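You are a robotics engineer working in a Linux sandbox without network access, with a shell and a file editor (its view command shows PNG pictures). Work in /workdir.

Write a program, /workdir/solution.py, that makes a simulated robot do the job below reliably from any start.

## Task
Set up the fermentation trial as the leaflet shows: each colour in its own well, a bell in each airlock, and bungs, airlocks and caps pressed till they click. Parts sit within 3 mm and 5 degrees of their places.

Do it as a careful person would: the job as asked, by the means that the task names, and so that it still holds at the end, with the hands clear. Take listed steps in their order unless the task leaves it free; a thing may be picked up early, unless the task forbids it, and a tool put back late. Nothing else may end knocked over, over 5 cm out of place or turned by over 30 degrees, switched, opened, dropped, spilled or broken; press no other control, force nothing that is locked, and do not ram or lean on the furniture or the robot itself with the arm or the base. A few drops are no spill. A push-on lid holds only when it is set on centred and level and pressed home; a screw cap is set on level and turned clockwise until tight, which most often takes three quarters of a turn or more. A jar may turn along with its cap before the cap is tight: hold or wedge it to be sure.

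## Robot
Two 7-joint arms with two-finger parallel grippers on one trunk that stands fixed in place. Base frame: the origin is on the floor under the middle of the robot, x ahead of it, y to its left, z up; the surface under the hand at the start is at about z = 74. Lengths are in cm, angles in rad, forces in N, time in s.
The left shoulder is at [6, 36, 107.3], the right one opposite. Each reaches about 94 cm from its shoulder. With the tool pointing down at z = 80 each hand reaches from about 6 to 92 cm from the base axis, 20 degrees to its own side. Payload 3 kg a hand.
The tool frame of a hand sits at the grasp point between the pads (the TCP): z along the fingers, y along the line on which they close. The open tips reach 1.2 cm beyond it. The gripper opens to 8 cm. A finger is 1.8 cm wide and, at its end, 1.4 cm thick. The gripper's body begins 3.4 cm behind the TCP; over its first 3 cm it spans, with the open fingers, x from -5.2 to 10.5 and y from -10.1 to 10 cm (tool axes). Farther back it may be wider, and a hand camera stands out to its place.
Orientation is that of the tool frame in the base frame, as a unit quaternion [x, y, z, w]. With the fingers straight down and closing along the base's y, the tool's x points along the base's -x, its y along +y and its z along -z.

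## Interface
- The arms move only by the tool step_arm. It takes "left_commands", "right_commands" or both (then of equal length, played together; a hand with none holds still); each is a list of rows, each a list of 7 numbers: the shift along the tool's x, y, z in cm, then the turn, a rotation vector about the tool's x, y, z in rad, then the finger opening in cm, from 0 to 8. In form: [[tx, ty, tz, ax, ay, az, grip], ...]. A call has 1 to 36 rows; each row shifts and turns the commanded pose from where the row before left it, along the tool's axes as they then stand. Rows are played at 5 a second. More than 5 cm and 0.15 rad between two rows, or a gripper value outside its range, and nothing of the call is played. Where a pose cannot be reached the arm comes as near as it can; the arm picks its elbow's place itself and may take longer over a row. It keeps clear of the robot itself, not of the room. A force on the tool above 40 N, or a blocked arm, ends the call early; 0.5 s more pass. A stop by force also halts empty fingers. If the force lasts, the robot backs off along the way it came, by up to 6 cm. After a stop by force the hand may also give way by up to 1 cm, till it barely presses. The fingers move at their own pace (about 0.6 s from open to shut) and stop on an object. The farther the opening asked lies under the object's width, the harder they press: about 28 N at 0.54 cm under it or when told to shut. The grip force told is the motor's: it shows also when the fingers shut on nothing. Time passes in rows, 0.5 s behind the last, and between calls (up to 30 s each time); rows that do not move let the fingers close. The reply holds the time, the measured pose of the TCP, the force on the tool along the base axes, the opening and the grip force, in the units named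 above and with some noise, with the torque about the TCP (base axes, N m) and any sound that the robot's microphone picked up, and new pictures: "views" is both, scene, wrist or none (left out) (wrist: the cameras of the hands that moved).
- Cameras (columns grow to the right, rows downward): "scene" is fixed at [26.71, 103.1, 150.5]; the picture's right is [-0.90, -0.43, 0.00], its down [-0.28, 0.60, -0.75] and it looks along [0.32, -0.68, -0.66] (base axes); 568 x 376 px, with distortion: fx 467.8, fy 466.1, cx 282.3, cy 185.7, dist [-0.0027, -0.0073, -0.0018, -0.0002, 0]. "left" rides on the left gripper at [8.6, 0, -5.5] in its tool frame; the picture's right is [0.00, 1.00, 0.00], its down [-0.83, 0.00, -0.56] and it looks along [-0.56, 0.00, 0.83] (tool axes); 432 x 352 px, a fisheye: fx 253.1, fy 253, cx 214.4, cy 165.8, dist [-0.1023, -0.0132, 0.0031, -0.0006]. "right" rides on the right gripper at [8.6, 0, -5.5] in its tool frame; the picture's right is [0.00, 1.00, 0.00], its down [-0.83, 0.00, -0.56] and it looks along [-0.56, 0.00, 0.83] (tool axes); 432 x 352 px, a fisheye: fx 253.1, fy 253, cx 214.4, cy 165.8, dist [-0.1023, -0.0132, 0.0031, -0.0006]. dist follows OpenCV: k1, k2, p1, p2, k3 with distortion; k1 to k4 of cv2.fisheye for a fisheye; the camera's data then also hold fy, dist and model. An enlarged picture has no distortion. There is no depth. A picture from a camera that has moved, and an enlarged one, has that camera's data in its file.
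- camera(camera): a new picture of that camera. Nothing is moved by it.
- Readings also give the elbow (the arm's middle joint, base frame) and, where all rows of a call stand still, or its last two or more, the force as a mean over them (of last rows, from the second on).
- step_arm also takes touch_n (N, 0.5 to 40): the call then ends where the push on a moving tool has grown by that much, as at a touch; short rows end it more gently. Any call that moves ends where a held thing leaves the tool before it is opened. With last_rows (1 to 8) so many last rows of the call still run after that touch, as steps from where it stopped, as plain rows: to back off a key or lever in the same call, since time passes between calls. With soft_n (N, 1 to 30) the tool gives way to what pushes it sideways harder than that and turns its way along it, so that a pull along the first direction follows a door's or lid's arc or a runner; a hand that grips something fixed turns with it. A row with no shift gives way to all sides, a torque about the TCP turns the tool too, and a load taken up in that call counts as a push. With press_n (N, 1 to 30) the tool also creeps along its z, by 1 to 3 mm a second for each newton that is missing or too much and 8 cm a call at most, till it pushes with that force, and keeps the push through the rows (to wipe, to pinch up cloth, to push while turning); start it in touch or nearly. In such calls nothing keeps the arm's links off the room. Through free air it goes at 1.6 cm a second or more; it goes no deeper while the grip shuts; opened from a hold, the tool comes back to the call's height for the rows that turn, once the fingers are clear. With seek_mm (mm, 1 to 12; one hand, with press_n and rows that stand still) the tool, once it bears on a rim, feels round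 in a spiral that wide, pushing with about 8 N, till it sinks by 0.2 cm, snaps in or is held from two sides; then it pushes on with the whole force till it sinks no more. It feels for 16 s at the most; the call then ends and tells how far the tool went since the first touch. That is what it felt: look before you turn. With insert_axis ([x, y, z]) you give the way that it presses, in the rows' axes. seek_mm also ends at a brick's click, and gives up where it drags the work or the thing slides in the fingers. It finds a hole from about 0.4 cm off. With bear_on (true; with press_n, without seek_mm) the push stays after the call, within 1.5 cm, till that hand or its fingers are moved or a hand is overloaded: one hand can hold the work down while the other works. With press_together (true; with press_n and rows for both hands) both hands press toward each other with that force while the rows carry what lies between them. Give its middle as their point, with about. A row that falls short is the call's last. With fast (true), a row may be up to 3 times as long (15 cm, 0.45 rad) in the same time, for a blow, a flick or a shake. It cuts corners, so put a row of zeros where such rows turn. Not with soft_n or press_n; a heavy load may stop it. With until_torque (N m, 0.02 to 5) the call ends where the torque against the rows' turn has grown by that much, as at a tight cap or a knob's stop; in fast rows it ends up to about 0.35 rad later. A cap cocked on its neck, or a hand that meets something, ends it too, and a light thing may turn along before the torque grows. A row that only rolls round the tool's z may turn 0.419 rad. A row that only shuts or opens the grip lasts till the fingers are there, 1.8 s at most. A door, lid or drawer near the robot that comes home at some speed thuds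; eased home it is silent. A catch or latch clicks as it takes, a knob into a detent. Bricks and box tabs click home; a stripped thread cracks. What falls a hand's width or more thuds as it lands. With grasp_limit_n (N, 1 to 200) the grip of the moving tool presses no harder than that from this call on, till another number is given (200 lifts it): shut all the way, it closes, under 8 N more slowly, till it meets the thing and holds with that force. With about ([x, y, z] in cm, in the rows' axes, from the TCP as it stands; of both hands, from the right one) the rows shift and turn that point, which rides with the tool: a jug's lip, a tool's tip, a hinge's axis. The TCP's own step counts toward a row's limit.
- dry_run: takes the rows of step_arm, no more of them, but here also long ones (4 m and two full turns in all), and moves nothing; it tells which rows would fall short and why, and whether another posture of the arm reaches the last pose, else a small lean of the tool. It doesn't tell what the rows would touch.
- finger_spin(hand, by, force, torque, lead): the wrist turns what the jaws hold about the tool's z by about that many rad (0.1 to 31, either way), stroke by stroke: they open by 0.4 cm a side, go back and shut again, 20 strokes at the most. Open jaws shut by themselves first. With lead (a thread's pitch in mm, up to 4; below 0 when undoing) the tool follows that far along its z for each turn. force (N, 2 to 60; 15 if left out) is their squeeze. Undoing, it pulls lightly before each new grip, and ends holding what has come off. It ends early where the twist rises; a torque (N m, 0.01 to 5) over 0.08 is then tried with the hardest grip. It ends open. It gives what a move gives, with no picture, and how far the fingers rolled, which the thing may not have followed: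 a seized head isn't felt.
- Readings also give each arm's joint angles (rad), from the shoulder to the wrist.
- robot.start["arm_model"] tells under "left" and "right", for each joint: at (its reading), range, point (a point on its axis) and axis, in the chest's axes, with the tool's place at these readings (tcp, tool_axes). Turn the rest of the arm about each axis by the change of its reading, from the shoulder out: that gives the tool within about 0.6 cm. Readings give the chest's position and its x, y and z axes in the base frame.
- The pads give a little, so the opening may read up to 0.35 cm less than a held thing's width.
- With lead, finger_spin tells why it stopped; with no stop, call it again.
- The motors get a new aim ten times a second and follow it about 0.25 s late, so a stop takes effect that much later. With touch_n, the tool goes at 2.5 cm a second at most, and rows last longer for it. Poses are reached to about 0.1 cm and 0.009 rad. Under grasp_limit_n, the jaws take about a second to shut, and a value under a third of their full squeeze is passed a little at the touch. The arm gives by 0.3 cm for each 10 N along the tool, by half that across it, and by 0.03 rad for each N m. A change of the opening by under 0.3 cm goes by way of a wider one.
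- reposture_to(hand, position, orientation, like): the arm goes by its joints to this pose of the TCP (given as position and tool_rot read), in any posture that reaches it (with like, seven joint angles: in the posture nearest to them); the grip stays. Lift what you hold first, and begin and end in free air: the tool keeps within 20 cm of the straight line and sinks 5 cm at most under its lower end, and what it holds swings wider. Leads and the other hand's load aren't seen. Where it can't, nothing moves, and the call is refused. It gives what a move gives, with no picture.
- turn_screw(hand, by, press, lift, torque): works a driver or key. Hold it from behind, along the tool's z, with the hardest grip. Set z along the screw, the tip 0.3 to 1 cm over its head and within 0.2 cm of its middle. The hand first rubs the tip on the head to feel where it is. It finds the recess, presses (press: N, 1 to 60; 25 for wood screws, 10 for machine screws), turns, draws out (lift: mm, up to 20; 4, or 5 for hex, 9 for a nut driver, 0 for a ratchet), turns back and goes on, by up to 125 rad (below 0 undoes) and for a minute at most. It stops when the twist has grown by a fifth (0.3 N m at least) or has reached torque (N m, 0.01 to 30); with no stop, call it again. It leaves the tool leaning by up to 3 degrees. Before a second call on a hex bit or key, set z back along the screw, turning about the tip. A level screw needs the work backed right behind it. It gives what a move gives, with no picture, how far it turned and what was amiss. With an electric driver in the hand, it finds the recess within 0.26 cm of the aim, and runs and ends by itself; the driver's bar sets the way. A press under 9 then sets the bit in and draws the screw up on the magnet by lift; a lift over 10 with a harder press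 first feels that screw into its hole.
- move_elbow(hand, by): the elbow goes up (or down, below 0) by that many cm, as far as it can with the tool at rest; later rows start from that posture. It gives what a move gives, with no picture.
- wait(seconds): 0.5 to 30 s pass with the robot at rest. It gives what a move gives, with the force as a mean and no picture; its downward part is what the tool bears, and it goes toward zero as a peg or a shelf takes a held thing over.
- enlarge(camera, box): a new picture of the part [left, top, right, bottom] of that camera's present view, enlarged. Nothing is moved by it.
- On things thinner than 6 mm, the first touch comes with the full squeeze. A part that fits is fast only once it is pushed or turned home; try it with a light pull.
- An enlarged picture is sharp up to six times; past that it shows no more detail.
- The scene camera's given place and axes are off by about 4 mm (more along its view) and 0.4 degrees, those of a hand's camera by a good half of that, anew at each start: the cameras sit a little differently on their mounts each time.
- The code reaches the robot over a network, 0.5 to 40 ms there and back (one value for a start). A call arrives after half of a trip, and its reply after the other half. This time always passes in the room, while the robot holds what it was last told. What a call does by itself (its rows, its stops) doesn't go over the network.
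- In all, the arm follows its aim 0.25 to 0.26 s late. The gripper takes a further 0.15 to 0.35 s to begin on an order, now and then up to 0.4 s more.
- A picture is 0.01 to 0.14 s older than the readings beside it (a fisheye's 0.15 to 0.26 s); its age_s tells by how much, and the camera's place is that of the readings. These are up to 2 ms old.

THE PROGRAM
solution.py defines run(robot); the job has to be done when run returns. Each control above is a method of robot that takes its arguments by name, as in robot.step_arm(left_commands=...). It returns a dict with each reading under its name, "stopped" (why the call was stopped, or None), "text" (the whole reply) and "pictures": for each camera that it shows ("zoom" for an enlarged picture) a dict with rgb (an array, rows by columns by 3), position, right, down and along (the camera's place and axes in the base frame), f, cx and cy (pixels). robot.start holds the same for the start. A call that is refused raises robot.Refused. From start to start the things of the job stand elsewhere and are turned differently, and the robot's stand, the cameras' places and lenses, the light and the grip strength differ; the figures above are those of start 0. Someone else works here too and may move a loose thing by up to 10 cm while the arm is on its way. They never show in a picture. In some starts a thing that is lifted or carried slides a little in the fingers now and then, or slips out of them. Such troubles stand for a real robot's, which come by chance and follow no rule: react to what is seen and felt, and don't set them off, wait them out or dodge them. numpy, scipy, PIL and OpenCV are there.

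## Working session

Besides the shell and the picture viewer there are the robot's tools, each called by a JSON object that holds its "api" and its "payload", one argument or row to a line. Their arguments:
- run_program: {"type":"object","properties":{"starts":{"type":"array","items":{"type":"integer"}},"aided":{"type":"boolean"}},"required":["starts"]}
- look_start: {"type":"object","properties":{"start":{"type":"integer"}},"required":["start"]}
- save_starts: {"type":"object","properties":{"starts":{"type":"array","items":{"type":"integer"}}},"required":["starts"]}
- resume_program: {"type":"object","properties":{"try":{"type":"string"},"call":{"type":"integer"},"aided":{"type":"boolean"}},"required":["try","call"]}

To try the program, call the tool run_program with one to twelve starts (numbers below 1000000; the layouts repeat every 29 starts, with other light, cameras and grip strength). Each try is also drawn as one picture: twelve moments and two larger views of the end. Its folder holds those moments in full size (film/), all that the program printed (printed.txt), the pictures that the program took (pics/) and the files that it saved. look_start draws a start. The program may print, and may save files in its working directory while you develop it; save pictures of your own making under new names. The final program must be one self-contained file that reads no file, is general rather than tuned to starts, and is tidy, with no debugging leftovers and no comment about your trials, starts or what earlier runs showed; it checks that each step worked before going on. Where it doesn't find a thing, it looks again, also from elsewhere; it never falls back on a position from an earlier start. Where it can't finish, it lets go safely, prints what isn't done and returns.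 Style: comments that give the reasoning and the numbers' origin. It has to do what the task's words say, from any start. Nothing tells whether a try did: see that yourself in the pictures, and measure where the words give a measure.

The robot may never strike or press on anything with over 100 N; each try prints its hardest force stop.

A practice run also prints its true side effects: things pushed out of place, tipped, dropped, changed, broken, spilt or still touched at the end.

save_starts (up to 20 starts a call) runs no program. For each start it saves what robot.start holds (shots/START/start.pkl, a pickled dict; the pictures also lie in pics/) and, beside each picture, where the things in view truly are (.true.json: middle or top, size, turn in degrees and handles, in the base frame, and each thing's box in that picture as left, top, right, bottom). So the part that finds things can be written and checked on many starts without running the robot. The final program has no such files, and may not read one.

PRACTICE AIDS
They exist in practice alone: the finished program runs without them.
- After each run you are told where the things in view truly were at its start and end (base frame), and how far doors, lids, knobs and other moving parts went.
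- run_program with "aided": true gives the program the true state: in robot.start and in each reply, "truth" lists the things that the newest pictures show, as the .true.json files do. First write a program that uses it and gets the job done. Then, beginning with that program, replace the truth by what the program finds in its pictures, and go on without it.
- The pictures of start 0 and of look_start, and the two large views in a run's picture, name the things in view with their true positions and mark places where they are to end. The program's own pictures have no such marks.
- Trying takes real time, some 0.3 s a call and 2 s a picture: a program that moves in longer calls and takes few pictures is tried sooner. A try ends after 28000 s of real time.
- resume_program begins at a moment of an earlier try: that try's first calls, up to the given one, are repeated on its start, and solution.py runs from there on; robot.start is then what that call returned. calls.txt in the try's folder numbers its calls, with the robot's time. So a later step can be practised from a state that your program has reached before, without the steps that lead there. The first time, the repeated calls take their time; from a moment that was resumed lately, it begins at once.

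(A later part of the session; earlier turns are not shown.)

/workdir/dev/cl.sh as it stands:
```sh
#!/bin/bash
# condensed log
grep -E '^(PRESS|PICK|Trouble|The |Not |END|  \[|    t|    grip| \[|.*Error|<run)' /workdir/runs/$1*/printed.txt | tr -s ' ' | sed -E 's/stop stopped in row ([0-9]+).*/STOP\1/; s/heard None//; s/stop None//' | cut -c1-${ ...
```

{"api": "run_program", "payload": {
  "starts": [39,46,35,36],
  "aided": true
}}

```text
start 39: the program ran to its end; ended at 761 s after 394 calls; force stops 0; side effects: ft blue lock is still touched; picture: runs/026_start39/film.png
truly, at the start (base frame, cm): bottle block middle [65.8, 14.3, 79.9], turned -92.0 degrees; neck plate middle [77.6, 8.8, 76.0], turned -94.0 degrees; red label bottle middle [69.4, 47.7, 79.9], turned -14.0 degrees; airlock bell middle [59.5, -21.3, 75.4], turned 77.0 degrees; green label bottle middle [49.1, 47.0, 79.9], turned 77.0 degrees; airlock bell middle [65.8, -27.7, 75.4], turned 173.0 degrees; blue label bottle middle [50.4, 11.9, 79.9], turned 82.0 degrees; airlock bell middle [63.1, -17.0, 75.4], turned -173.0 degrees; red bung middle [69.8, 39.9, 75.5], turned 119.0 degrees; red airlock middle [49.1, -21.5, 77.7], turned -7.0 degrees; red dust cap middle [44.0, -5.3, 74.7], turned -138.0 degrees; green bung middle [62.2, 36.5, 75.5], turned 40.0 degrees; green airlock middle [93.9, -17.3, 77.7], turned 130.0 degrees; green dust cap middle [57.5, -15.7, 74.7], turned -77.0 degrees; blue bung middle [80.9, 33.0, 75.5], turned 53.0 degrees; blue airlock middle [94.6, -29.9, 77.7], turned 178.0 degrees
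truly, at the end (base frame, cm): bottle block middle [65.8, 14.3, 79.9], turned -92.0 degrees; neck plate middle [65.7, 14.3, 84.2], turned -92.0 degrees; red label bottle middle [66.1, 22.9, 80.7], turned -89.0 degrees; airlock bell middle [59.5, -21.3, 75.4], turned 77.0 degrees; green label bottle middle [65.7, 14.3, 80.7], turned 45.0 degrees; airlock bell middle [67.0, -28.2, 75.4], turned -120.0 degrees; blue label bottle middle [65.5, 5.9, 80.7], turned 80.0 degrees; airlock bell middle [63.1, -17.0, 75.4], turned -173.0 degrees; red bung middle [66.1, 22.9, 86.6], turned 90.0 degrees; red airlock middle [66.1, 22.9, 89.6], turned 38.0 degrees; red dust cap middle [44.0, -5.3, 74.7], turned -138.0 degrees; green bung middle [65.7, 14.3, 86.6], turned 18.0 degrees; green airlock middle [93.9, -17.3, 77.7], turned 130.0 degrees; green dust cap middle [57.5, -15.7, 74.7], turned -77.0 degrees; blue bung middle [65.5, 5.9, 86.6], turned 29.0 degrees; blue airlock middle [94.5, -29.8, 94.7], turned 178.0 degrees
ll [ 59.4 -21.4] 0.74 | yellow bell [ 67.  -28.2] 0.72 | yellow bell [ 63.  -17.1] 0.72 | blue airlock [ 94.4 -30.1] 0.69 | green airlock [ 93.9 -17.3] 0.67
PICK t728 blue airlock at [ 94.4 -30.1  77.7] right cost 5.0 tilt 35 off [0. 0.] final True roll -3.0
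  [76] t749 pick blue airlock sup 0.86/147 d [ 0.17  0.23 -0.05] r [-0.001  0.004 -0.   ] at [ 94.58 -29.84  77.63]
    t754 right {'touch_n': 4.5} left [-0.01 -0.03 -0.13] F [-0.1, -0.2, -1.4] open 4.94 heard None stop None
    grip 3.26
Trouble t757 Trouble the right arm has no clear way
Trying again: the right arm has no clear way.
Trouble t758 Trouble the right arm has no clear way
Trying again: the right arm has no clear way.
Stopping here: the right arm has no clear way.
Not in place: the airlock of the green well, the airlock of the blue well, the bell of the green well, the bell of the blue well, the bell of the red well, the cap of the green well, the cap of the blue well, the cap of the red well.



............................................................................................................................................................................................................................................................................................................................................................................................................................................................................................................................................................................................................................................................................................................................................................................................................................................................................................................................................................................................................................................................................................................................................................................................................................................................................................................................................................................................................................................................................................................................................................
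END seated 8 cpu 138

start 46: the program ran to its end; ended at 961 s after 492 calls; force stops 0; side effects: none; picture: runs/026_start46/film.png
truly, at the start (base frame, cm): bottle block middle [78.1, 5.8, 79.9], turned -90.0 degrees; neck plate middle [89.2, 12.1, 76.0], turned -89.0 degrees; red label bottle middle [59.1, 45.1, 79.9], turned -73.0 degrees; airlock bell middle [65.4, -7.2, 75.4], turned -134.0 degrees; green label bottle middle [82.4, 45.6, 79.9], turned -5.0 degrees; airlock bell middle [85.7, -35.4, 75.4], turned -172.0 degrees; blue label bottle middle [59.8, 25.5, 79.9], turned -8.0 degrees; airlock bell middle [81.2, -35.7, 75.4], turned -4.0 degrees; red bung middle [68.8, 15.4, 75.5], turned 148.0 degrees; red airlock middle [52.5, 8.9, 77.7], turned 20.0 degrees; red dust cap middle [44.5, -10.6, 74.7], turned 178.0 degrees; green bung middle [74.0, 39.1, 75.5], turned -81.0 degrees; green airlock middle [72.0, -14.4, 77.7], turned -118.0 degrees; green dust cap middle [58.7, -10.6, 74.7], turned -23.0 degrees; blue bung middle [82.0, 26.7, 75.5], turned -94.0 degrees; blue airlock middle [74.1, -29.5, 77.7], turned -109.0 degrees
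truly, at the end (base frame, cm): bottle block middle [78.1, 5.8, 79.9], turned -90.0 degrees; neck plate middle [78.1, 5.7, 84.2], turned -90.0 degrees; red label bottle middle [78.0, 14.2, 80.7], turned -133.0 degrees; airlock bell middle [78.0, 5.7, 91.0], turned -158.0 degrees; green label bottle middle [78.1, 5.7, 80.7], turned -54.0 degrees; airlock bell middle [78.1, 14.3, 91.0], turned 158.0 degrees; blue label bottle middle [78.1, -2.7, 80.7], turned 3.0 degrees; airlock bell middle [78.2, -2.6, 91.0], turned 20.0 degrees; red bung middle [78.0, 14.2, 86.6], turned -177.0 degrees; red airlock middle [78.0, 14.2, 89.6], turned 20.0 degrees; red dust cap middle [78.0, 14.2, 93.2], turned -157.0 degrees; green bung middle [78.1, 5.7, 86.6], turned 22.0 degrees; green airlock middle [78.1, 5.7, 89.6], turned -148.0 degrees; green dust cap middle [78.1, 5.7, 93.2], turned -6.0 degrees; blue bung middle [78.1, -2.7, 86.6], turned -64.0 degrees; blue airlock middle [78.1, -2.7, 89.6], turned 23.0 degrees
he tool changed by as much as was asked; the commanded pose now li
    grip 3.97
  [116] t946 measure_held red cap sup 1.00/53 d [ 0.12  0.01 -0.02] r [0.003 0.002 0.   ] at [77.85 14.7  98.16]
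  [117] t946 measure_held red cap sup 1.00/53 d [ 0.12  0.01 -0.02] r [ 0.003  0.002 -0.   ] at [77.85 14.71 98.16]
  [118] t946 seat red airlock sup 0.86/138 d [ 0.05 -0.13 -0.03] r [-0.002 -0.001 -0.   ] at [78.11 14.18 89.55]
    t950 left {'touch_n': 6} left [-0.07  0.06 -1.1 ] F [0.3, 0.3, 1.8] open 3.97 heard None stop stopped in row 10 (left hand): the force on the tool changed by as much as was asked; the commanded pose now l
    t952 left {'touch_n': 11} left [ 0.03 -0.03 -2.16] F [0.0, 0.4, 0.6] open 3.97 heard snap stop stopped in row 9 (left hand): the force on the tool changed by as much as was asked; the commanded pose now li
  [119] t956 inspect red cap sup 1.00/63 d [-0.01 -0.03  0.07] r [ 0.006 -0.001 -0.   ] at [78.1  14.15 93.25]
The trial is set up.



............................................................................................................................................................................................................................................................................................................................................................................................................................................................................................................................................................................................................................................................................................................................................................................................................................................................................................................................................................................................................................................................................................................................................................................................................................................................................................................................................................................................................................................................................................................................................................
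END seated 16 cpu 155

start 35: the program ran to its end; ended at 942 s after 447 calls; force stops 0; side effects: none; picture: runs/026_start35/film.png
truly, at the start (base frame, cm): bottle block middle [67.2, 5.9, 79.9], turned -94.0 degrees; neck plate middle [78.5, 6.4, 76.0], turned -89.0 degrees; red label bottle middle [70.6, 34.8, 79.9], turned -155.0 degrees; airlock bell middle [71.6, -38.2, 75.4], turned -114.0 degrees; green label bottle middle [56.4, 51.4, 79.9], turned 144.0 degrees; airlock bell middle [47.3, 9.4, 75.4], turned 152.0 degrees; blue label bottle middle [51.0, 41.3, 79.9], turned -18.0 degrees; airlock bell middle [67.6, -17.5, 75.4], turned -170.0 degrees; red bung middle [59.0, 26.1, 75.5], turned 84.0 degrees; red airlock middle [87.1, -28.2, 77.7], turned -147.0 degrees; red dust cap middle [58.6, -16.2, 74.7], turned -36.0 degrees; green bung middle [71.5, 41.8, 75.5], turned -93.0 degrees; green airlock middle [55.5, -5.7, 77.7], turned -179.0 degrees; green dust cap middle [48.0, -19.2, 74.7], turned 117.0 degrees; blue bung middle [53.3, 5.5, 75.5], turned -80.0 degrees; blue airlock middle [94.4, -30.7, 77.7], turned 145.0 degrees
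truly, at the end (base frame, cm): bottle block middle [67.2, 5.9, 79.9], turned -94.0 degrees; neck plate middle [67.3, 6.0, 84.2], turned -94.0 degrees; red label bottle middle [67.8, 14.4, 80.7], turned 159.0 degrees; airlock bell middle [71.6, -38.2, 75.4], turned -114.0 degrees; green label bottle middle [67.1, 6.0, 80.7], turned 98.0 degrees; airlock bell middle [47.3, 9.4, 75.4], turned 152.0 degrees; blue label bottle middle [66.5, -2.5, 80.7], turned -82.0 degrees; airlock bell middle [67.6, -17.5, 75.4], turned -170.0 degrees; red bung middle [67.8, 14.4, 86.6], turned 67.0 degrees; red airlock middle [92.6, -15.1, 75.7], turned 91.0 degrees; red dust cap middle [58.6, -16.2, 74.7], turned -36.0 degrees; green bung middle [67.1, 6.0, 86.6], turned -134.0 degrees; green airlock middle [67.1, 6.0, 89.6], turned 179.0 degrees; green dust cap middle [48.0, -19.2, 74.7], turned 117.0 degrees; blue bung middle [66.5, -2.5, 86.6], turned -90.0 degrees; blue airlock middle [100.3, -33.9, 75.7], turned 61.0 degrees
k.
 [80] LOCATE 7 red cap [ 58.6 -16.2] 0.88 | green cap [ 48.  -19.2] 0.84 | blue cap [ 43.1 -36.1] 0.78 | yellow bell [ 67.6 -17.6] 0.77 | yellow bell [ 71.7 -38.2] 0.75 | yellow bell [47.1  9.4] 0.74 | blue airlock [100. -34.] 0.58 axis[ 0.9 -0.4  0. ]
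Trouble t817 Changed no grasp was found for the blue airlock
Trying again: no grasp was found for the blue airlock.
 [84] LOCATE 7 red cap [ 58.5 -16.3] 0.90 | green cap [ 48.  -19.2] 0.85 | yellow bell [47.2  9.4] 0.80 | yellow bell [ 71.5 -38.2] 0.78 | yellow bell [ 67.4 -17.7] 0.78 | blue cap [ 43.1 -36.2] 0.75 | blue airlock [101.8 -35. ] 0.58 axis[-0.9  0.5  0. ]
Trouble t908 Changed no grasp was found for the blue airlock
Trying again: no grasp was found for the blue airlock.
Not in place: the airlock of the blue well, the airlock of the red well, the bell of the green well, the bell of the blue well, the bell of the red well, the cap of the green well, the cap of the blue well, the cap of the red well.



............................................................................................................................................................................................................................................................................................................................................................................................................................................................................................................................................................................................................................................................................................................................................................................................................................................................................................................................................................................................................................................................................................................................................................................................................................................................................................................................................................................................................................................................................................................................................................
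END seated 8 cpu 343

start 36: the program ran to its end; ended at 861 s after 446 calls; force stops 0; side effects: none; picture: runs/026_start36/film.png
truly, at the start (base frame, cm): bottle block middle [55.6, 11.2, 79.9], turned -15.0 degrees; neck plate middle [78.3, 4.5, 76.0], turned -91.0 degrees; red label bottle middle [59.8, 31.1, 79.9], turned -71.0 degrees; airlock bell middle [73.0, -47.3, 75.4], turned -43.0 degrees; green label bottle middle [42.1, 27.2, 79.9], turned -99.0 degrees; airlock bell middle [54.0, -8.0, 75.4], turned 41.0 degrees; blue label bottle middle [53.2, 43.1, 79.9], turned 48.0 degrees; airlock bell middle [62.7, -25.5, 75.4], turned -161.0 degrees; red bung middle [72.8, 45.3, 75.5], turned -47.0 degrees; red airlock middle [95.4, -32.8, 77.7], turned 9.0 degrees; red dust cap middle [56.1, -29.3, 74.7], turned -1.0 degrees; green bung middle [64.1, -3.4, 75.5], turned -127.0 degrees; green airlock middle [90.0, -26.6, 77.7], turned 16.0 degrees; green dust cap middle [41.5, -13.6, 74.7], turned -20.0 degrees; blue bung middle [72.6, 24.2, 75.5], turned 121.0 degrees; blue airlock middle [66.8, -15.3, 77.7], turned 32.0 degrees
truly, at the end (base frame, cm): bottle block middle [55.6, 11.2, 79.9], turned -15.0 degrees; neck plate middle [55.6, 11.2, 84.2], turned 165.0 degrees; red label bottle middle [47.3, 13.4, 80.7], turned -92.0 degrees; airlock bell middle [47.3, 13.5, 91.0], turned 19.0 degrees; green label bottle middle [55.5, 11.3, 80.7], turned -114.0 degrees; airlock bell middle [55.7, 11.1, 91.0], turned 67.0 degrees; blue label bottle middle [63.8, 9.0, 80.7], turned 34.0 degrees; airlock bell middle [63.8, 8.9, 91.0], turned -133.0 degrees; red bung middle [47.3, 13.4, 86.6], turned -87.0 degrees; red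 airlock middle [47.3, 13.4, 89.6], turned 19.0 degrees; red dust cap middle [47.3, 13.4, 93.2], turned 38.0 degrees; green bung middle [55.5, 11.3, 86.6], turned -111.0 degrees; green airlock middle [55.5, 11.3, 89.6], turned 85.0 degrees; green dust cap middle [55.5, 11.3, 93.2], turned 25.0 degrees; blue bung middle [63.8, 9.0, 86.6], turned 105.0 degrees; blue airlock middle [63.8, 9.0, 89.6], turned 87.0 degrees
05 -0.48] F [0.2, -0.6, -0.3] open 5.79 heard None stop None
    grip 3.99
  [109] t845 measure_held red cap sup 0.98/53 d [-0.05  0.08  0.02] r [-0.001 -0.     0.   ] at [46.95 13.27 98.12]
  [110] t845 measure_held red cap sup 0.98/53 d [-0.05  0.08  0.02] r [-0.001 -0.003  0.   ] at [46.95 13.27 98.11]
  [111] t845 seat red airlock sup 0.88/154 d [-0.01 -0.   -0.03] r [ 0.001  0.    -0.   ] at [47.23 13.29 89.49]
    t848 right {'touch_n': 6} left [-0.02  0.01 -1.1 ] F [0.2, 0.2, 0.9] open 3.99 heard None stop stopped in row 9 (right hand): the force on the tool changed by as much as was asked; the commanded pose now l
    t851 right {'touch_n': 11} left [ 0.05 -0.06 -2.15] F [0.8, -0.7, 0.2] open 3.99 heard snap stop stopped in row 9 (right hand): the force on the tool changed by as much as was asked; the commanded pose now l
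  [112] t855 inspect red cap sup 1.00/63 d [-0.03  0.05  0.08] r [-0.004 -0.004  0.   ] at [47.2  13.35 93.2 ]
The trial is set up.



............................................................................................................................................................................................................................................................................................................................................................................................................................................................................................................................................................................................................................................................................................................................................................................................................................................................................................................................................................................................................................................................................................................................................................................................................................................................................................................................................................................................................................................................................................................................................................
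END seated 16 cpu 131
```

```bash
cd /workdir/runs; ls -la --time-style=full-iso 026*/solution.py 026*/log.pkl | cut -c30-; cd ../dev; for s in 39 46 35 36; do echo == $s; ./cl.sh 026_start$s 130 | awk '/Trouble|PRESS|press_n|pop|END|Not |Error|cost ([3-9]|[0-9][0-9])\./'; done
```

```text
507 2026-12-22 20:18:56.491443648 +0000 026_start35/log.pkl
866 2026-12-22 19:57:57.647854435 +0000 026_start35/solution.py
301 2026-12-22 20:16:04.611451367 +0000 026_start36/log.pkl
866 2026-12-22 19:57:57.574536880 +0000 026_start36/solution.py
478 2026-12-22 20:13:31.227458256 +0000 026_start39/log.pkl
866 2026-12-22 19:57:56.826149408 +0000 026_start39/solution.py
838 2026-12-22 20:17:38.783447138 +0000 026_start46/log.pkl
866 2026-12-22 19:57:56.851593991 +0000 026_start46/solution.py
== 39
Trouble t362 Trouble the right arm stopped short
PRESS t551 press_from_above ('bung', 0) {'thud': 1, 'snap': 1}
PRESS t618 press_from_above ('bung', 2) {'thud': 1, 'snap': 2}
PICK t666 blue airlock at [ 94.6 -30. 77.7] right cost 5.0 tilt 35 off [0. 0.] final True roll -3.0
Trouble t672 Trouble the right arm has no clear way
PICK t672 blue airlock at [ 94.6 -30. 77.7] right cost 5.0 tilt 35 off [0. 0.] final True roll -3.0
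Trouble t672 Trouble the right arm has no clear way
PICK t728 blue airlock at [ 94.4 -30.1 77.7] right cost 5.0 tilt 35 off [0. 0.] final True roll -3.0
Trouble t757 Trouble the right arm has no clear way
Trouble t758 Trouble the right arm has no clear way
Not in place: the airlock of the green well, the airlock of the blue well, the bell of the green well, the bell of the blue well, 
END seated 8 cpu 138
== 46
PICK t157 plate at [89.2 11.9 76. ] left cost 5.6 tilt 20 off [4.25 0.17] final False roll -2.8
Trouble t358 Changed the fingers shut to 0.73 cm on the plate
 t612 right {'touch_n': 4} left [ 0.1 -0.01 -0.76] F [-0.1, -0.6, -0.1] open 3.24 heard snap, pop STOP17
PRESS t616 press_from_beside ('bung', 1) {'snap': 4, 'pop': 1}
PICK t793 yellow bell at [ 85.9 -35.3 75.4] right cost 3.7 tilt 35 off [0. 0.] final True roll 1.5
END seated 16 cpu 155
== 35
Trouble t257 Changed the red airlock did not come up with the hand
 t497 left {'press_n': 8, 'seek_mm': 4} left [0.02 0. 1.68] F [0.5, 0.0, -0.3] open 5.45  STOP3
Trouble t618 Changed the green airlock did not come up with the hand
Trouble t721 Changed no grasp was found for the blue airlock
Trouble t817 Changed no grasp was found for the blue airlock
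Trouble t908 Changed no grasp was found for the blue airlock
Not in place: the airlock of the blue well, the airlock of the red well, the bell of the green well, the bell of the blue well, th
END seated 8 cpu 343
== 36
 t279 right {'press_n': 8, 'seek_mm': 4} left [ 0.01 -0.04 1.91] F [0.2, -0.8, 5.9] open 3.11  
 t530 right {'press_n': 8, 'seek_mm': 4} left [0.07 0. 2. ] F [-0.6, -0.1, 0.9] open 3.25 heard snap STOP3
PICK t569 red airlock at [ 95.3 -33. 77.7] right cost 5.5 tilt 40 off [0. 0.] final True roll -3.0
 t604 right {'touch_n': 9} left [-0.01 -0.02 -1.97] F [-1.4, 0.2, 1.7] open 3.18 heard snap, pop STOP7
PRESS t608 press_from_beside ('bung', 2) {'snap': 6, 'pop': 1}
 t780 left {'press_n': 8, 'seek_mm': 4} left [-0.07 -0.04 0.79] F [0.8, -1.0, 0.7] open 4.01 heard snap STOP3
END seated 16 cpu 131
```

```bash
cd /workdir/dev; ./cl.sh 026_start35 150 | grep -v "grip [0-9]" | awk '!(/measure_held/ && ++n%2==0)' | sed -n '1,22p;/PICK t5[6-9]/,$p' | head -60; grep -h "stop " ../runs/026_start35/printed.txt | grep -v "changed by as much\|stop None" | cut -c1-260
```

```text
 [4] t106 calibrate block sup 1.00/1476 d [-0.06 0.08 -0.05] r [-0.001 0. -0.001] at [67.16 5.95 79.85] cam [ 0.065 -0.21 0.412 0.002 -0. -0.005]
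 [5] t155 calibrate block sup 0.99/1476 d [ 0.1 -0.1 0.06] r [-0.001 0. -0.002] at [67.27 5.85 79.91] cam [ 0.061 -0.032 0.421 0. -0.004 0.002]
 [10] LOCATE 16 plate [78.6 6.3] 0.00 | red bung [59. 26.] 0.89 | red cap [ 58.5 -16.3] 0.89 | green cap [ 48. -19.2] 0.85 | yellow bell [47.3 9.2] 0.
PICK t155 plate at [78.6 6.3 76. ] left cost 1.6 tilt -5 off [-4.25 -0.04] final False roll 0.4
 [12] t180 pick plate sup 0.99/183 d [ 0.15 -0.01 -0.01] r [0. 0.001 0. ] at [78.71 6.25 75.99]
 t185 left {'touch_n': 4.5} left [-0.02 -0.06 -0.02] F [0.0, 0.3, -0.3] open 6.51  
 [14] t196 measure_held plate sup 0.94/140 d [-0.09 -0.08 0.01] r [ 0.002 -0.003 -0.003] at [ 34.1 -12.15 87.15]
 t200 left {'touch_n': 2} left [-0.02 0.01 -0.48] F [0.8, 1.0, 3.6] open 4.43  STOP9
PICK t203 red airlock at [ 86.9 -28.3 77.7] right cost 1.5 tilt 15 off [0. 0.] final True roll -3.0
 [17] t249 pick red airlock sup 0.97/155 d [ 0.16 0.14 -0.06] r [-0. 0.006 0. ] at [ 87.03 -28.18 77.61]
 t253 right {'touch_n': 4.5} left [0.15 0.05 0.01] F [0.1, 0.5, -0.6] open 4.98  
 t257 right {} left [-0.02 0. 0.13] F [-0.2, 0.4, -0.2] open 0.02  STOP5
Trouble t257 Changed the red airlock did not come up with the hand
The red airlock has slipped out of the fingers.
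 [22] LOCATE 15 plate [ 33.9 -12. ] 0.00 | red bung [59.1 26.1] 0.87 | red cap [ 58.6 -16.2] 0.87 | green cap [ 47.9 -19.2] 0.83 | green bung [71.6 41
PICK t325 green bottle at [56.3 51.4 79.9] left cost 0.5 tilt -0 off [0. 0.] final True roll -0.4
 [24] t367 pick green bottle sup 0.72/209 d [ 0.13 -0.06 -0.04] r [ 0. -0.001 0. ] at [56.44 51.32 79.83]
 t371 left {'touch_n': 4.5} left [ 0.05 -0.09 -0.04] F [-0.1, 0.3, -0.3] open 4.79  
 [25] t381 measure_held green bottle sup 0.85/188 d [-0.07 0.06 -0.04] r [0.007 0.003 0. ] at [69.07 3.48 92.62]
 [27] t381 seat block sup 1.00/105 d [ 0.05 -0.07 -0.03] r [ 0.001 0. -0.002] at [67.28 5.84 79.88]
 t388 left {'touch_n': 4} left [-0.08 0.06 -0.71] F [0.0, 0.5, -0.4] open 3.17  STOP17
 [28] t392 inspect green bottle sup 0.75/100 d [ 0.04 -0.03 0.03] r [-0.006 -0.003 -0. ] at [67.32 5.81 80.68]
PICK t566 red bung at [59.1 26.1 75.6] left cost 0.6 tilt -0 off [0. 0.] final True roll -0.3
 [60] t574 pick red bung sup 0.94/63 d [ 0.03 -0.09 -0.01] r [ 0.001 -0. 0. ] at [59.09 26.06 75.54]
 t578 left {'touch_n': 4.5} left [-0.03 -0.06 -0.08] F [0.3, -1.0, 0.9] open 5.0  
 [61] t586 measure_held red bung sup 0.80/49 d [-0.01 0.02 0.01] r [-0.001 -0.003 -0. ] at [67.91 14.2 92. ]
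 [63] t586 seat red bottle sup 0.71/38 d [ 0.04 -0.07 0.01] r [ 0. 0. -0.] at [67.94 14.26 80.66]
 t590 left {'touch_n': 5} left [-0.02 -0.01 -0.85] F [0.2, -0.5, -0.3] open 3.15 heard snap STOP13
 [64] t594 inspect red bung sup 1.00/54 d [-0.09 0.03 0.08] r [ 0. -0.001 -0. ] at [67.85 14.3 86.57]
PICK t594 green airlock at [55.4 -5.7 77.7] right cost 0.8 tilt -0 off [0. 0.] final True roll 0.2
 [66] t610 pick green airlock sup 0.97/155 d [ 0.04 0.04 -0.12] r [ 0.001 -0.005 0. ] at [55.49 -5.66 77.56]
 t614 right {'touch_n': 4.5} left [ 0.08 -0.07 -0.07] F [-0.9, -0.5, -0.3] open 5.0  
 t618 right {} left [-0.04 -0.1 0.09] F [0.6, 0.2, -0.1] open 0.01  STOP5
Trouble t618 Changed the green airlock did not come up with the hand
The green airlock has slipped out of the fingers.
 [70] LOCATE 8 red cap [ 58.5 -16.3] 0.88 | green cap [ 48. -19.3] 0.85 | yellow bell [ 71.5 -38.2] 0.79 | yellow bell [47.2 9.3] 0.79 | green airlock
PICK t680 green airlock at [55.3 -5.6 77.7] right cost 0.7 tilt -0 off [0. 0.] final True roll 0.7
 [72] t700 pick green airlock sup 0.98/155 d [ 0.14 0.06 -0.11] r [-0.002 -0.005 0. ] at [55.48 -5.59 77.56]
 t704 right {'touch_n': 4.5} left [-0.05 0.1 -0.09] F [0.4, -0.1, -0.2] open 4.99  
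 [73] t711 measure_held green airlock sup 0.93/134 d [-0.06 0.01 -0.01] r [-0.01 -0.003 0. ] at [67.24 5.82 95.66]
 [75] t711 seat green bung sup 1.00/54 d [0. 0.22 0.02] r [-0. -0. -0.] at [67.23 6.01 86.5 ]
 t716 right {'touch_n': 4} left [-0.02 0.05 -0.65] F [-0.6, 0.3, 1.2] open 3.24 heard snap STOP17
 [76] t721 inspect green airlock sup 0.84/155 d [-0.04 -0.04 -0.17] r [-0.003 -0.009 -0. ] at [67.18 5.97 89.39]
Trouble t721 Changed no grasp was found for the blue airlock
 [80] LOCATE 7 red cap [ 58.6 -16.2] 0.88 | green cap [ 48. -19.2] 0.84 | blue cap [ 43.1 -36.1] 0.78 | yellow bell [ 67.6 -17.6] 0.77 | yellow bell [
Trouble t817 Changed no grasp was found for the blue airlock
 [84] LOCATE 7 red cap [ 58.5 -16.3] 0.90 | green cap [ 48. -19.2] 0.85 | yellow bell [47.2 9.4] 0.80 | yellow bell [ 71.5 -38.2] 0.78 | yellow bell [
Trouble t908 Changed no grasp was found for the blue airlock
Not in place: the airlock of the blue well, the airlock of the red well, the bell of the green well, the bell of the blue well, the bell of the red we
END seated 8 cpu 343
    t257 right {} left [-0.02  0.    0.13] F [-0.2, 0.4, -0.2] open 0.02 heard None stop stopped in row 5 (right hand): the held thing left the tool; the commanded pose is now the measured one
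    t497 left {'press_n': 8, 'seek_mm': 4} left [0.02 0.   1.68] F [0.5, 0.0, -0.3] open 5.45 heard None stop stopped in row 3 (left hand): it sank and bears again, or is held from two sides; the commanded pose is now th
    t618 right {} left [-0.04 -0.1   0.09] F [0.6, 0.2, -0.1] open 0.01 heard None stop stopped in row 5 (right hand): the held thing left the tool; the commanded pose is now the measured one
```

```bash
cd /workdir/dev; grep -n -B6 -A8 "Trouble t362" ../runs/026_start39/printed.txt | cut -c1-330; ./cl.sh 026_start39 150 | sed -n '/PICK t5/,/PICK t6[0-5]/p' | grep -v measure_held | head -40
```

```text
37-  [33] t340 inspect red bottle sup 0.67/101 d [ 0.02 -0.03 -0.06] r [-0.014  0.002 -0.   ] at [66.17 22.7  80.63]
38-PICK t340 plate at [ 62.  -44.   74.4] right cost 1.6 tilt -0 off [0. 0.] final True roll -0.1
39-  [35] t352 pick plate sup 0.89/167 d [-0.21 -0.16  0.03] r [-0.     0.001 -0.001] at [ 61.79 -44.16  74.43]
40-    t356 right {'touch_n': 4.5} left [-0.04 -0.15  0.09] F [-0.6, 0.3, 0.0] open 7.3 heard None stop None
41-    grip 5.46
42-    t362 right {} left [-8.12 43.83  2.48] F [-0.4, 2.3, 0.7] open 0.0 heard thud stop stopped in row 10 (right hand): the held thing left the tool; the commanded pose is now the measured one
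43:Trouble t362 Trouble the right arm stopped short
44-Trying again: the right arm stopped short.
45-The plate has slipped out of the fingers.
46- [40] LOCATE 13 plate [ 59.3 -30.3] 0.00 | red bung [69.9 39.9] 0.88 | red cap [44.  -5.2] 0.85 | green cap [ 57.6 -15.7] 0.82 | green bung [62.2 36.4] 0.81 | blue cap [61.1 -6.3] 0.77 | blue bung [81. 33.] 0.73 | blue airlock [ 94.6 -30. ] 0.72 | yellow bell [ 59.6 -21.4] 0.71 | green airlock [ 93.9 -17.2] 0.71 | yellow bell
47-PICK t425 plate at [ 59.3 -30.3  74.4] right cost 2.3 tilt -0 off [0. 0.] final True roll -0.3
48-  [42] t451 pick plate sup 0.88/159 d [0.08 0.1  0.11] r [ 0.002 -0.005  0.   ] at [ 59.35 -30.24  74.51]
49-    t455 right {'touch_n': 4.5} left [-0.13  0.12  0.14] F [-0.8, -0.3, 0.5] open 7.29 heard None stop None
50-    grip 5.49
51-  [43] t464 measure_held plate sup 0.89/101 d [ 0.09 -0.01  0.19] r [-0.    -0.008  0.001] at [50.91 14.73 90.95]
PICK t514 blue bung at [81. 33. 75.6] left cost 0.6 tilt -0 off [0. 0.] final True roll -0.2
 [54] t522 pick blue bung sup 0.92/63 d [-0.01 -0.03 -0. ] r [-0. -0. 0.] at [80.97 32.92 75.55]
 t526 left {'touch_n': 4.5} left [-0.01 0.22 0.17] F [0.4, 0.1, -0.2] open 5.01  
 grip 3.15
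 [57] t536 seat blue bottle sup 0.71/38 d [ 0.1 -0.15 0.01] r [-0. 0.001 -0. ] at [65.59 5.8 80.69]
 t540 left {'touch_n': 5} left [-0.04 0.01 -0.98] F [-0.2, -0.5, 1.0] open 3.15  STOP13
 t542 left {'touch_n': 7} left [-0.02 0.04 -1.9 ] F [0.2, -0.7, 0.0] open 3.15  STOP6
 t544 left {'touch_n': 11} left [-0.02 -0.02 -2.29] F [0.5, -0.4, 0.3] open 3.15  STOP8
 t547 left {'touch_n': 16} left [ 0. 0.01 -2.81] F [-0.1, -0.5, -0.1] open 3.15  STOP10
 [58] t551 inspect blue bung sup 1.00/54 d [0.05 0.01 0.19] r [-0.001 -0.001 0. ] at [65.64 5.8 86.7 ]
PRESS t551 press_from_above ('bung', 0) {'thud': 1, 'snap': 1}
 t569 right {'touch_n': 2} left [-0.01 0.15 -0.76] F [0.3, -0.1, 0.0] open 1.21 heard snap STOP17
 t571 right {'touch_n': 7} left [-0.04 -0.01 -1.8 ] F [-0.5, 0.3, 0.0] open 1.21  STOP8
 t573 right {'touch_n': 11} left [ 0. -0.04 -2.3 ] F [0.2, -0.6, 0.9] open 1.21  STOP8
 t576 right {'touch_n': 16} left [ 0.04 0.05 -2.8 ] F [-0.3, -0.2, 1.6] open 1.21  STOP11
PICK t579 red bung at [69.9 39.9 75.6] left cost 0.5 tilt -0 off [0. 0.] final True roll -1.2
 [60] t592 pick red bung sup 0.90/63 d [-0.02 -0.11 -0.01] r [-0. -0. 0.] at [69.85 39.82 75.54]
 t596 left {'touch_n': 4.5} left [0.09 0.11 0.14] F [-1.0, -0.5, -0.3] open 4.96  
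 grip 3.17
 [63] t604 seat red bottle sup 0.68/38 d [ 0.01 -0.02 -0. ] r [0. 0. 0.] at [66.17 22.77 80.68]
 t608 left {'touch_n': 5} left [-0.05 -0.02 -0.98] F [1.0, -1.1, -0.4] open 3.15  STOP13
 t610 left {'touch_n': 7} left [ 0.06 0. -1.89] F [0.0, -0.4, 0.3] open 3.15  STOP5
 t612 left {'touch_n': 11} left [-0.06 0.04 -2.33] F [0.5, 0.7, 1.8] open 3.15  STOP8
 t614 left {'touch_n': 16} left [-0.06 0.03 -2.78] F [-0.4, -0.8, 1.4] open 3.15  STOP9
 [64] t618 inspect red bung sup 1.00/54 d [0.01 0.05 0.19] r [-0.001 -0. -0. ] at [66.18 22.82 86.7 ]
PRESS t618 press_from_above ('bung', 2) {'thud': 1, 'snap': 2}
 t627 left {'touch_n': 2} left [ 0.05 -0.02 -0.82] F [-0.2, 0.7, 0.7] open 1.17  STOP17
 t628 left {'touch_n': 7} left [-0.03 0. -1.76] F [-0.2, 0.0, 0.8] open 1.17 heard snap STOP5
PICK t631 red airlock at [ 49.1 -21.4 77.7] left cost 0.7 tilt -0 off [0. 0.] final True roll -1.3
```

```bash
cd /workdir/dev; wc -l src/*; cat src/00_model.py src/10_vision.py
```

```text
  207 src/00_model.py
  109 src/10_vision.py
  246 src/20_find.py
  207 src/30_measure.py
  298 src/40_arm.py
  154 src/50_plan.py
  161 src/55_scene.py
  457 src/60_job.py
 1839 total
"""Sets up the fermentation trial: bottles, neck plate, bungs, airlocks, bells and caps.

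The hand cameras survey the table and are calibrated on the block's rings.  Each part is
then measured at close range, picked up, measured again in the fingers together with its
seat, lowered by touch and checked.  Lengths are in cm, forces in N, angles in rad unless
named as degrees; a pose is a 4 x 4 matrix.
"""
import contextlib
import copy
import itertools
import re
from collections import Counter, namedtuple

import cv2
import numpy as np
from scipy import ndimage
from scipy.spatial.transform import Rotation


# ---------------------------------------------------------------- poses

def shift(x=0.0, y=0.0, z=0.0):
    pose = np.eye(4)
    pose[:3, 3] = x, y, z
    return pose


def motion(position, rotation_vector):
    pose = shift(*position)
    pose[:3, :3] = Rotation.from_rotvec(rotation_vector).as_matrix()
    return pose


def turn(axis, degrees):
    return motion((0, 0, 0), np.radians(degrees) * np.eye(3)["xyz".index(axis)])


def carry(pose, points):
    """Points given in the frame of a pose (or of a stack of poses), in the outer frame."""
    return points @ np.swapaxes(pose[..., :3, :3], -1, -2) + pose[..., None, :3, 3]


def local(pose, points):
    return (points - pose[:3, 3]) @ pose[:3, :3]


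def rotation_vector(pose):
    return Rotation.from_matrix(pose[..., :3, :3]).as_rotvec()


def norm(vectors):
    return np.linalg.norm(vectors, axis=-1)


def unit(vectors):
    return vectors / np.maximum(norm(vectors), 1e-9)[..., None]


def dot(a, b):
    return (a * b).sum(-1)


def circle(count):
    angle = np.arange(count) * 2 * np.pi / count
    return np.stack([np.cos(angle), np.sin(angle), np.zeros(count)], 1)


UP = np.array([0.0, 0.0, 1.0])
FINGERS_DOWN = turn("y", 180)


# ---------------------------------------------------------------- the things
# Sizes of the kit are measured in calibrated close-ups.  A thing's frame lies in the
# middle of its underside, z up, x along its length.

TABLE_Z = 74.0  # given with the task

# What a pixel can show.  TINT stands for a part's own colour, CLEAR for see-through plastic.
WOOD, RED, GREEN, BLUE, YELLOW, PALE, DARK, HIDDEN, TINT, CLEAR = range(10)
COLOUR_NAMES = {RED: "red", GREEN: "green", BLUE: "blue", YELLOW: "yellow"}

# Round parts: (radius, height, material of the face that begins there), bottom to top.
PROFILES = {
    "bottle": [(0, 0, DARK), (2.63, 0, DARK), (2.8, 0.3, DARK), (2.81, 3.38, TINT),
               (2.81, 6.42, DARK), (2.8, 6.6, DARK), (2.55, 7.7, DARK), (1.565, 9.1, DARK),
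               (1.565, 11.75, DARK), (0, 11.75, DARK)],
    "bung": [(0, 0, TINT), (1.04, 0, TINT), (1.24, 1.6, TINT), (1.647, 1.6, TINT),
             (1.647, 3.1, TINT), (0, 3.1, TINT)],
    "airlock": [(0, 0, TINT), (0.39, 0, TINT), (0.42, 2.17, TINT), (1.67, 2.17, TINT),
                (1.66, 3.35, CLEAR), (1.64, 7.35, CLEAR), (1.37, 7.35, CLEAR), (0, 7.35, CLEAR)],
    "bell": [(0, 0, TINT), (1.12, 0, TINT), (1.12, 2.77, TINT), (1.0, 2.89, TINT), (0, 2.89, TINT)],
    "cap": [(0, 0, TINT), (2.055, 0, TINT), (2.05, 1.27, TINT), (1.92, 1.4, TINT), (0, 1.4, TINT)],
}
PROFILES = {kind: np.array(profile) for kind, profile in PROFILES.items()}

WELLS = (-8.5, 0.0, 8.5)       # along the block; the plate's neck holes match them
PINS = (-14.2, 14.2)
BLOCK_TOP = 3.0
RING = (3.135, 3.785)          # inner and outer radius of the colour ring round a well
PLATE = (15.7, 2.75, 0.8)      # half length, half width, thickness
NECK_HOLE, PIN_HOLE = 2.01, 0.43
STAND_TOP = 1.6
SHEET = turn("x", 60)          # the leaflet leans back by 30 degrees

# A box whose upright edges are rounded; with full rounding it is a cylinder.
Solid = namedtuple("Solid", "pose half rounding")


def box(x, y, z):
    spans = np.array([x, y, z], float)
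    return Solid(shift(*spans.mean(1)), np.ptp(spans, axis=1) / 2, 0.0)


def cylinder(radius, bottom, top, x=0.0):
    return box((x - radius, x + radius), (-radius, radius), (bottom, top))._replace(rounding=radius)


def placed(pose, solids):
    return [solid._replace(pose=pose @ solid.pose) for solid in solids]


def distance(solid, points):
    """How far points lie outside a solid (0 inside it)."""
    over = np.abs(local(solid.pose, points)) - solid.half
    side = np.hypot(np.maximum(over[..., 0] + solid.rounding, 0),
                    np.maximum(over[..., 1] + solid.rounding, 0)) - solid.rounding
    return np.hypot(np.maximum(side, 0), np.maximum(over[..., 2], 0))


def blocked(solids, eye, rays, margin, reach=np.inf):
    """Which rays from the eye pass within margin of a solid before they have gone reach."""
    hit = np.zeros(rays.shape[:-1], bool)
    for solid in solids:
        origin, along = local(solid.pose, eye), rays @ solid.pose[:3, :3] + 1e-9
        first, second = ((side * (solid.half + margin) - origin) / along for side in (-1, 1))
        enter = np.maximum(np.minimum(first, second).max(-1), 0)
        leave = np.minimum(np.maximum(first, second).min(-1), reach)
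        crossing = (leave > enter) & ~hit
        steps = np.linspace(enter[crossing], leave[crossing], 9, axis=-1)[..., None]
        hit[crossing] = distance(solid, eye + rays[crossing][:, None] * steps).min(-1) <= margin
    return hit


SOLIDS = {
    "bottle": [cylinder(2.8, 0, 7.6), cylinder(2.2, 7.6, 8.7), cylinder(1.6, 8.7, 11.75)],
    "bung": [cylinder(1.2, 0, 1.6), cylinder(1.65, 1.6, 3.1)],
    "airlock": [cylinder(0.43, 0, 2.2), cylinder(1.65, 2.2, 7.35)],
    "bell": [cylinder(1.12, 0, 2.9)],
    "cap": [cylinder(2.06, 0, 1.4)],
    "plate": [box((-15.7, 15.7), (-2.75, 2.75), (0, 0.8))],
    "stand": [box((-11.8, 11.8), (-3.8, 3.8), (0, STAND_TOP))],
    "block": [box((-16, 16), (-4.4, 4.4), (0, BLOCK_TOP))] + [cylinder(0.8, 3, 11.8, x) for x in PINS],
    "canopy": [box((0, 130), (-110, 110), (-20, 0))],     # all below a level, as if it were full
    "rack": [box((-9.5, 9.5), (-3.3, 3.3), (0, 0.8)), box((-9.5, 9.5), (-2.1, 2.1), (0, 3.3))],
    # The leaflet's frame lies on its lower edge, y to the back; behind it are its prop and the wall.
    "leaflet": placed(SHEET, [box((-21.3, 21.3), (0, 30.5), (-25, 0))])
    + [box((-90, 90), (20, 40), (0, 80))],
}


class Thing:
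    def __init__(self, kind, colour=None, pose=None):
        self.kind, self.colour, self.pose = kind, colour, pose
        self.rings = ()     # of the block: the wells' colours
        self.score = 0.0    # how well it matched the pictures when it was found

    def __str__(self):
        return f"{COLOUR_NAMES[self.colour]} {self.kind}" if self.colour else self.kind

    def at(self, pose):
        twin = copy.copy(self)
        twin.pose = pose
        return twin

    def solids(self):
        return placed(self.pose, SOLIDS[self.kind])

    def height(self):
        return max(solid.pose[2, 3] + solid.half[2] for solid in SOLIDS[self.kind])

    def middle(self):
        return (self.pose @ shift(z=self.height() / 2))[:3, 3]


def resting(kind, attitude, heading=0.0):
    """Pose of a round part that rests on the table with its middle over the origin."""
    radius, height, _ = PROFILES[kind].max(0)
    tip, middle = {"upright": (0, height / 2), "lying": (90, radius), "inverted": (180, height / 2)}[attitude]
    return shift(z=TABLE_Z + middle) @ turn("z", heading) @ turn("y", tip) @ shift(z=-height / 2)


# ---------------------------------------------------------------- the hand (tool frame)
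# From the task's figures, narrowed where the scene camera shows the hand to be slimmer.

TIP, FINGER_HALF_WIDTH = 1.2, 0.9
HAND_BODY = [box((-3.2, 3.2), (-10.3, 10.3), (-15.5, -3.4)),
             box((-5.4, -3.0), (-3.0, 3.0), (-15.5, -5.0)),     # cable
             box((3.0, 11.7), (-1.8, 1.8), (-12.0, -4.3))]      # camera
CAMERA_PLACE = np.array([8.6, 0.0, -5.5])
CAMERA_SIGHT = np.array([-0.56, 0.0, 0.83])


def finger_solids(opening):
    pad = opening / 2
    return [box((-wide, wide), (side * pad, side * (pad + thick)), span)
            for side in (-1, 1)
            for wide, thick, span in ((FINGER_HALF_WIDTH, 1.4, (-1.0, TIP)), (1.05, 2.65, (-3.7, -1.0)))]


# ---------------------------------------------------------------- pictures

WOOD_COLOUR = np.array([150, 128, 95], np.float32)   # pictures are scaled to show the table so


def hues(rgb):
    """How strongly pixels show each colour; 1 is where it mixes half and half with the table."""
    red, green, blue = np.moveaxis(rgb / np.maximum(rgb.sum(-1, keepdims=True), 1.0), -1, 0)
    return {RED: (red - green - 0.67 * (green - blue)) / 0.13,
            GREEN: (green - np.maximum(red, blue)) / 0.05,
            BLUE: (blue - np.maximum(red, green)) / 0.05,
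            YELLOW: (np.minimum(red, green) - blue - 0.09) / 0.11,
            WOOD: (red - blue) / 0.085}


def classify(rgb):
    hue, brightest = hues(rgb), rgb.max(-1)
    dim = brightest < 58
    # Dim pixels need twice the hue: the brown bottles have a faint one of their own.
    tests = {colour: (hue[colour] > 1 + dim) & (brightest > 24) for colour in COLOUR_NAMES}
    tests.update({DARK: dim, WOOD: hue[WOOD] > 1})
    return np.select(list(tests.values()), list(tests), PALE).astype(np.uint8)


class Camera:
    """What is learnt about a hand camera: its error on the mount and its colour gain."""

    def __init__(self):
        self.correction = np.eye(4)
        self.gain = np.ones(3, np.float32)

    def balance(self, views):
        """Scale the colours so that the table, which fills most of a survey, looks typical."""
        pixels = np.concatenate([view.raw[40:220:4, 80:350:4].reshape(-1, 3) for view in views])
        for _ in range(2):
            wood = pixels[classify(pixels * self.gain) == WOOD]
            self.gain = WOOD_COLOUR / np.median(wood, 0)


class View:
    """A picture from a hand camera, with the hand's pose, opening and load at that moment."""

    def __init__(self, picture, camera, tool, opening, load=()):
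        self.camera, self.picture, self.tool, self.load = camera, picture, tool, list(load)
        self.raw = ndimage.gaussian_filter(picture["rgb"].astype(np.float32), (0.6, 0.6, 0))
        self.size = np.array(self.raw.shape[1::-1])
        self.focal = np.array([picture["f"], picture.get("fy", picture["f"])])
        self.centre = np.array([picture["cx"], picture["cy"]])
        self.fisheye = picture.get("model") == "fisheye"
        axes = np.array([picture["right"], picture["down"], picture["along"]]).T
        self.mount = motion(picture["position"], Rotation.from_matrix(axes).as_rotvec())
        self.hand = placed(tool, finger_solids(opening) + HAND_BODY[:1])

    @property
    def pose(self):
        return self.mount @ self.camera.correction

    @property
    def eye(self):
        return self.pose[:3, 3]

    def _bend(self, angle):
        """Distance from the picture's centre, in focal lengths, of a ray at this angle."""
        if not self.fisheye:
            return np.tan(np.minimum(angle, 1.5))
        angle = np.minimum(angle, 1.3)      # the lens's polynomial folds back beyond this
        return angle * (1 + sum(k * angle ** (2 * i + 2) for i, k in enumerate(self.picture["dist"])))

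    def project(self, points):
        seen = local(self.pose, points)
        angle = np.arctan2(norm(seen[..., :2]), seen[..., 2])
        return unit(seen[..., :2]) * self._bend(angle)[..., None] * self.focal + self.centre

    def rays(self, pixels):
        flat = (pixels - self.centre) / self.focal
        angles = np.linspace(0, 1.3, 400)
        angle = np.interp(norm(flat), self._bend(angles), angles)[..., None]
        return np.concatenate([unit(flat) * np.sin(angle), np.cos(angle)], -1) @ self.pose[:3, :3].T

    def ground(self, pixels, z):
        rays = self.rays(pixels)
        return self.eye + rays * (z - self.eye[2]) / np.minimum(rays[..., 2:], -1e-3)

    def scale(self, point):
        """Pixels per cm at a point."""
        return self.focal[0] / norm(point - self.eye)

    def contains(self, pixels, border=0):
        inside = ((pixels >= border) & (pixels <= self.size - 1 - border)).all(-1)
        # A fisheye's picture ends in a black ring 0.9 focal lengths from its centre.
        return inside & (norm((pixels - self.centre) / self.focal) < (0.89 if self.fisheye else 9))

    def colours(self, pixels):
        where = pixels.astype(np.float32)
        return cv2.remap(self.raw, where[..., 0], where[..., 1], cv2.INTER_LINEAR,
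                         borderMode=cv2.BORDER_REPLICATE) * self.camera.gain

    def labels(self, known=(), table=None):
        """The material in each pixel; HIDDEN where the hand, known things or the floor show."""
        coarse = np.stack(np.meshgrid(*(np.arange(1, n, 3.0) for n in self.size)), -1)
        rays = self.rays(coarse)
        hidden = ~self.contains(coarse) | blocked(self.hand, self.eye, rays, 0.4)
        hidden |= blocked(self.load + [solid for thing in known for solid in thing.solids()], self.eye, rays, 0.6)
        if table is not None:
            hidden |= table.inside(self.ground(coarse, TABLE_Z)) < 1.0
        hidden = cv2.resize(hidden.astype(np.uint8), tuple(self.size), interpolation=cv2.INTER_NEAREST)
        return np.where(hidden, np.uint8(HIDDEN), classify(self.raw * self.camera.gain))
```

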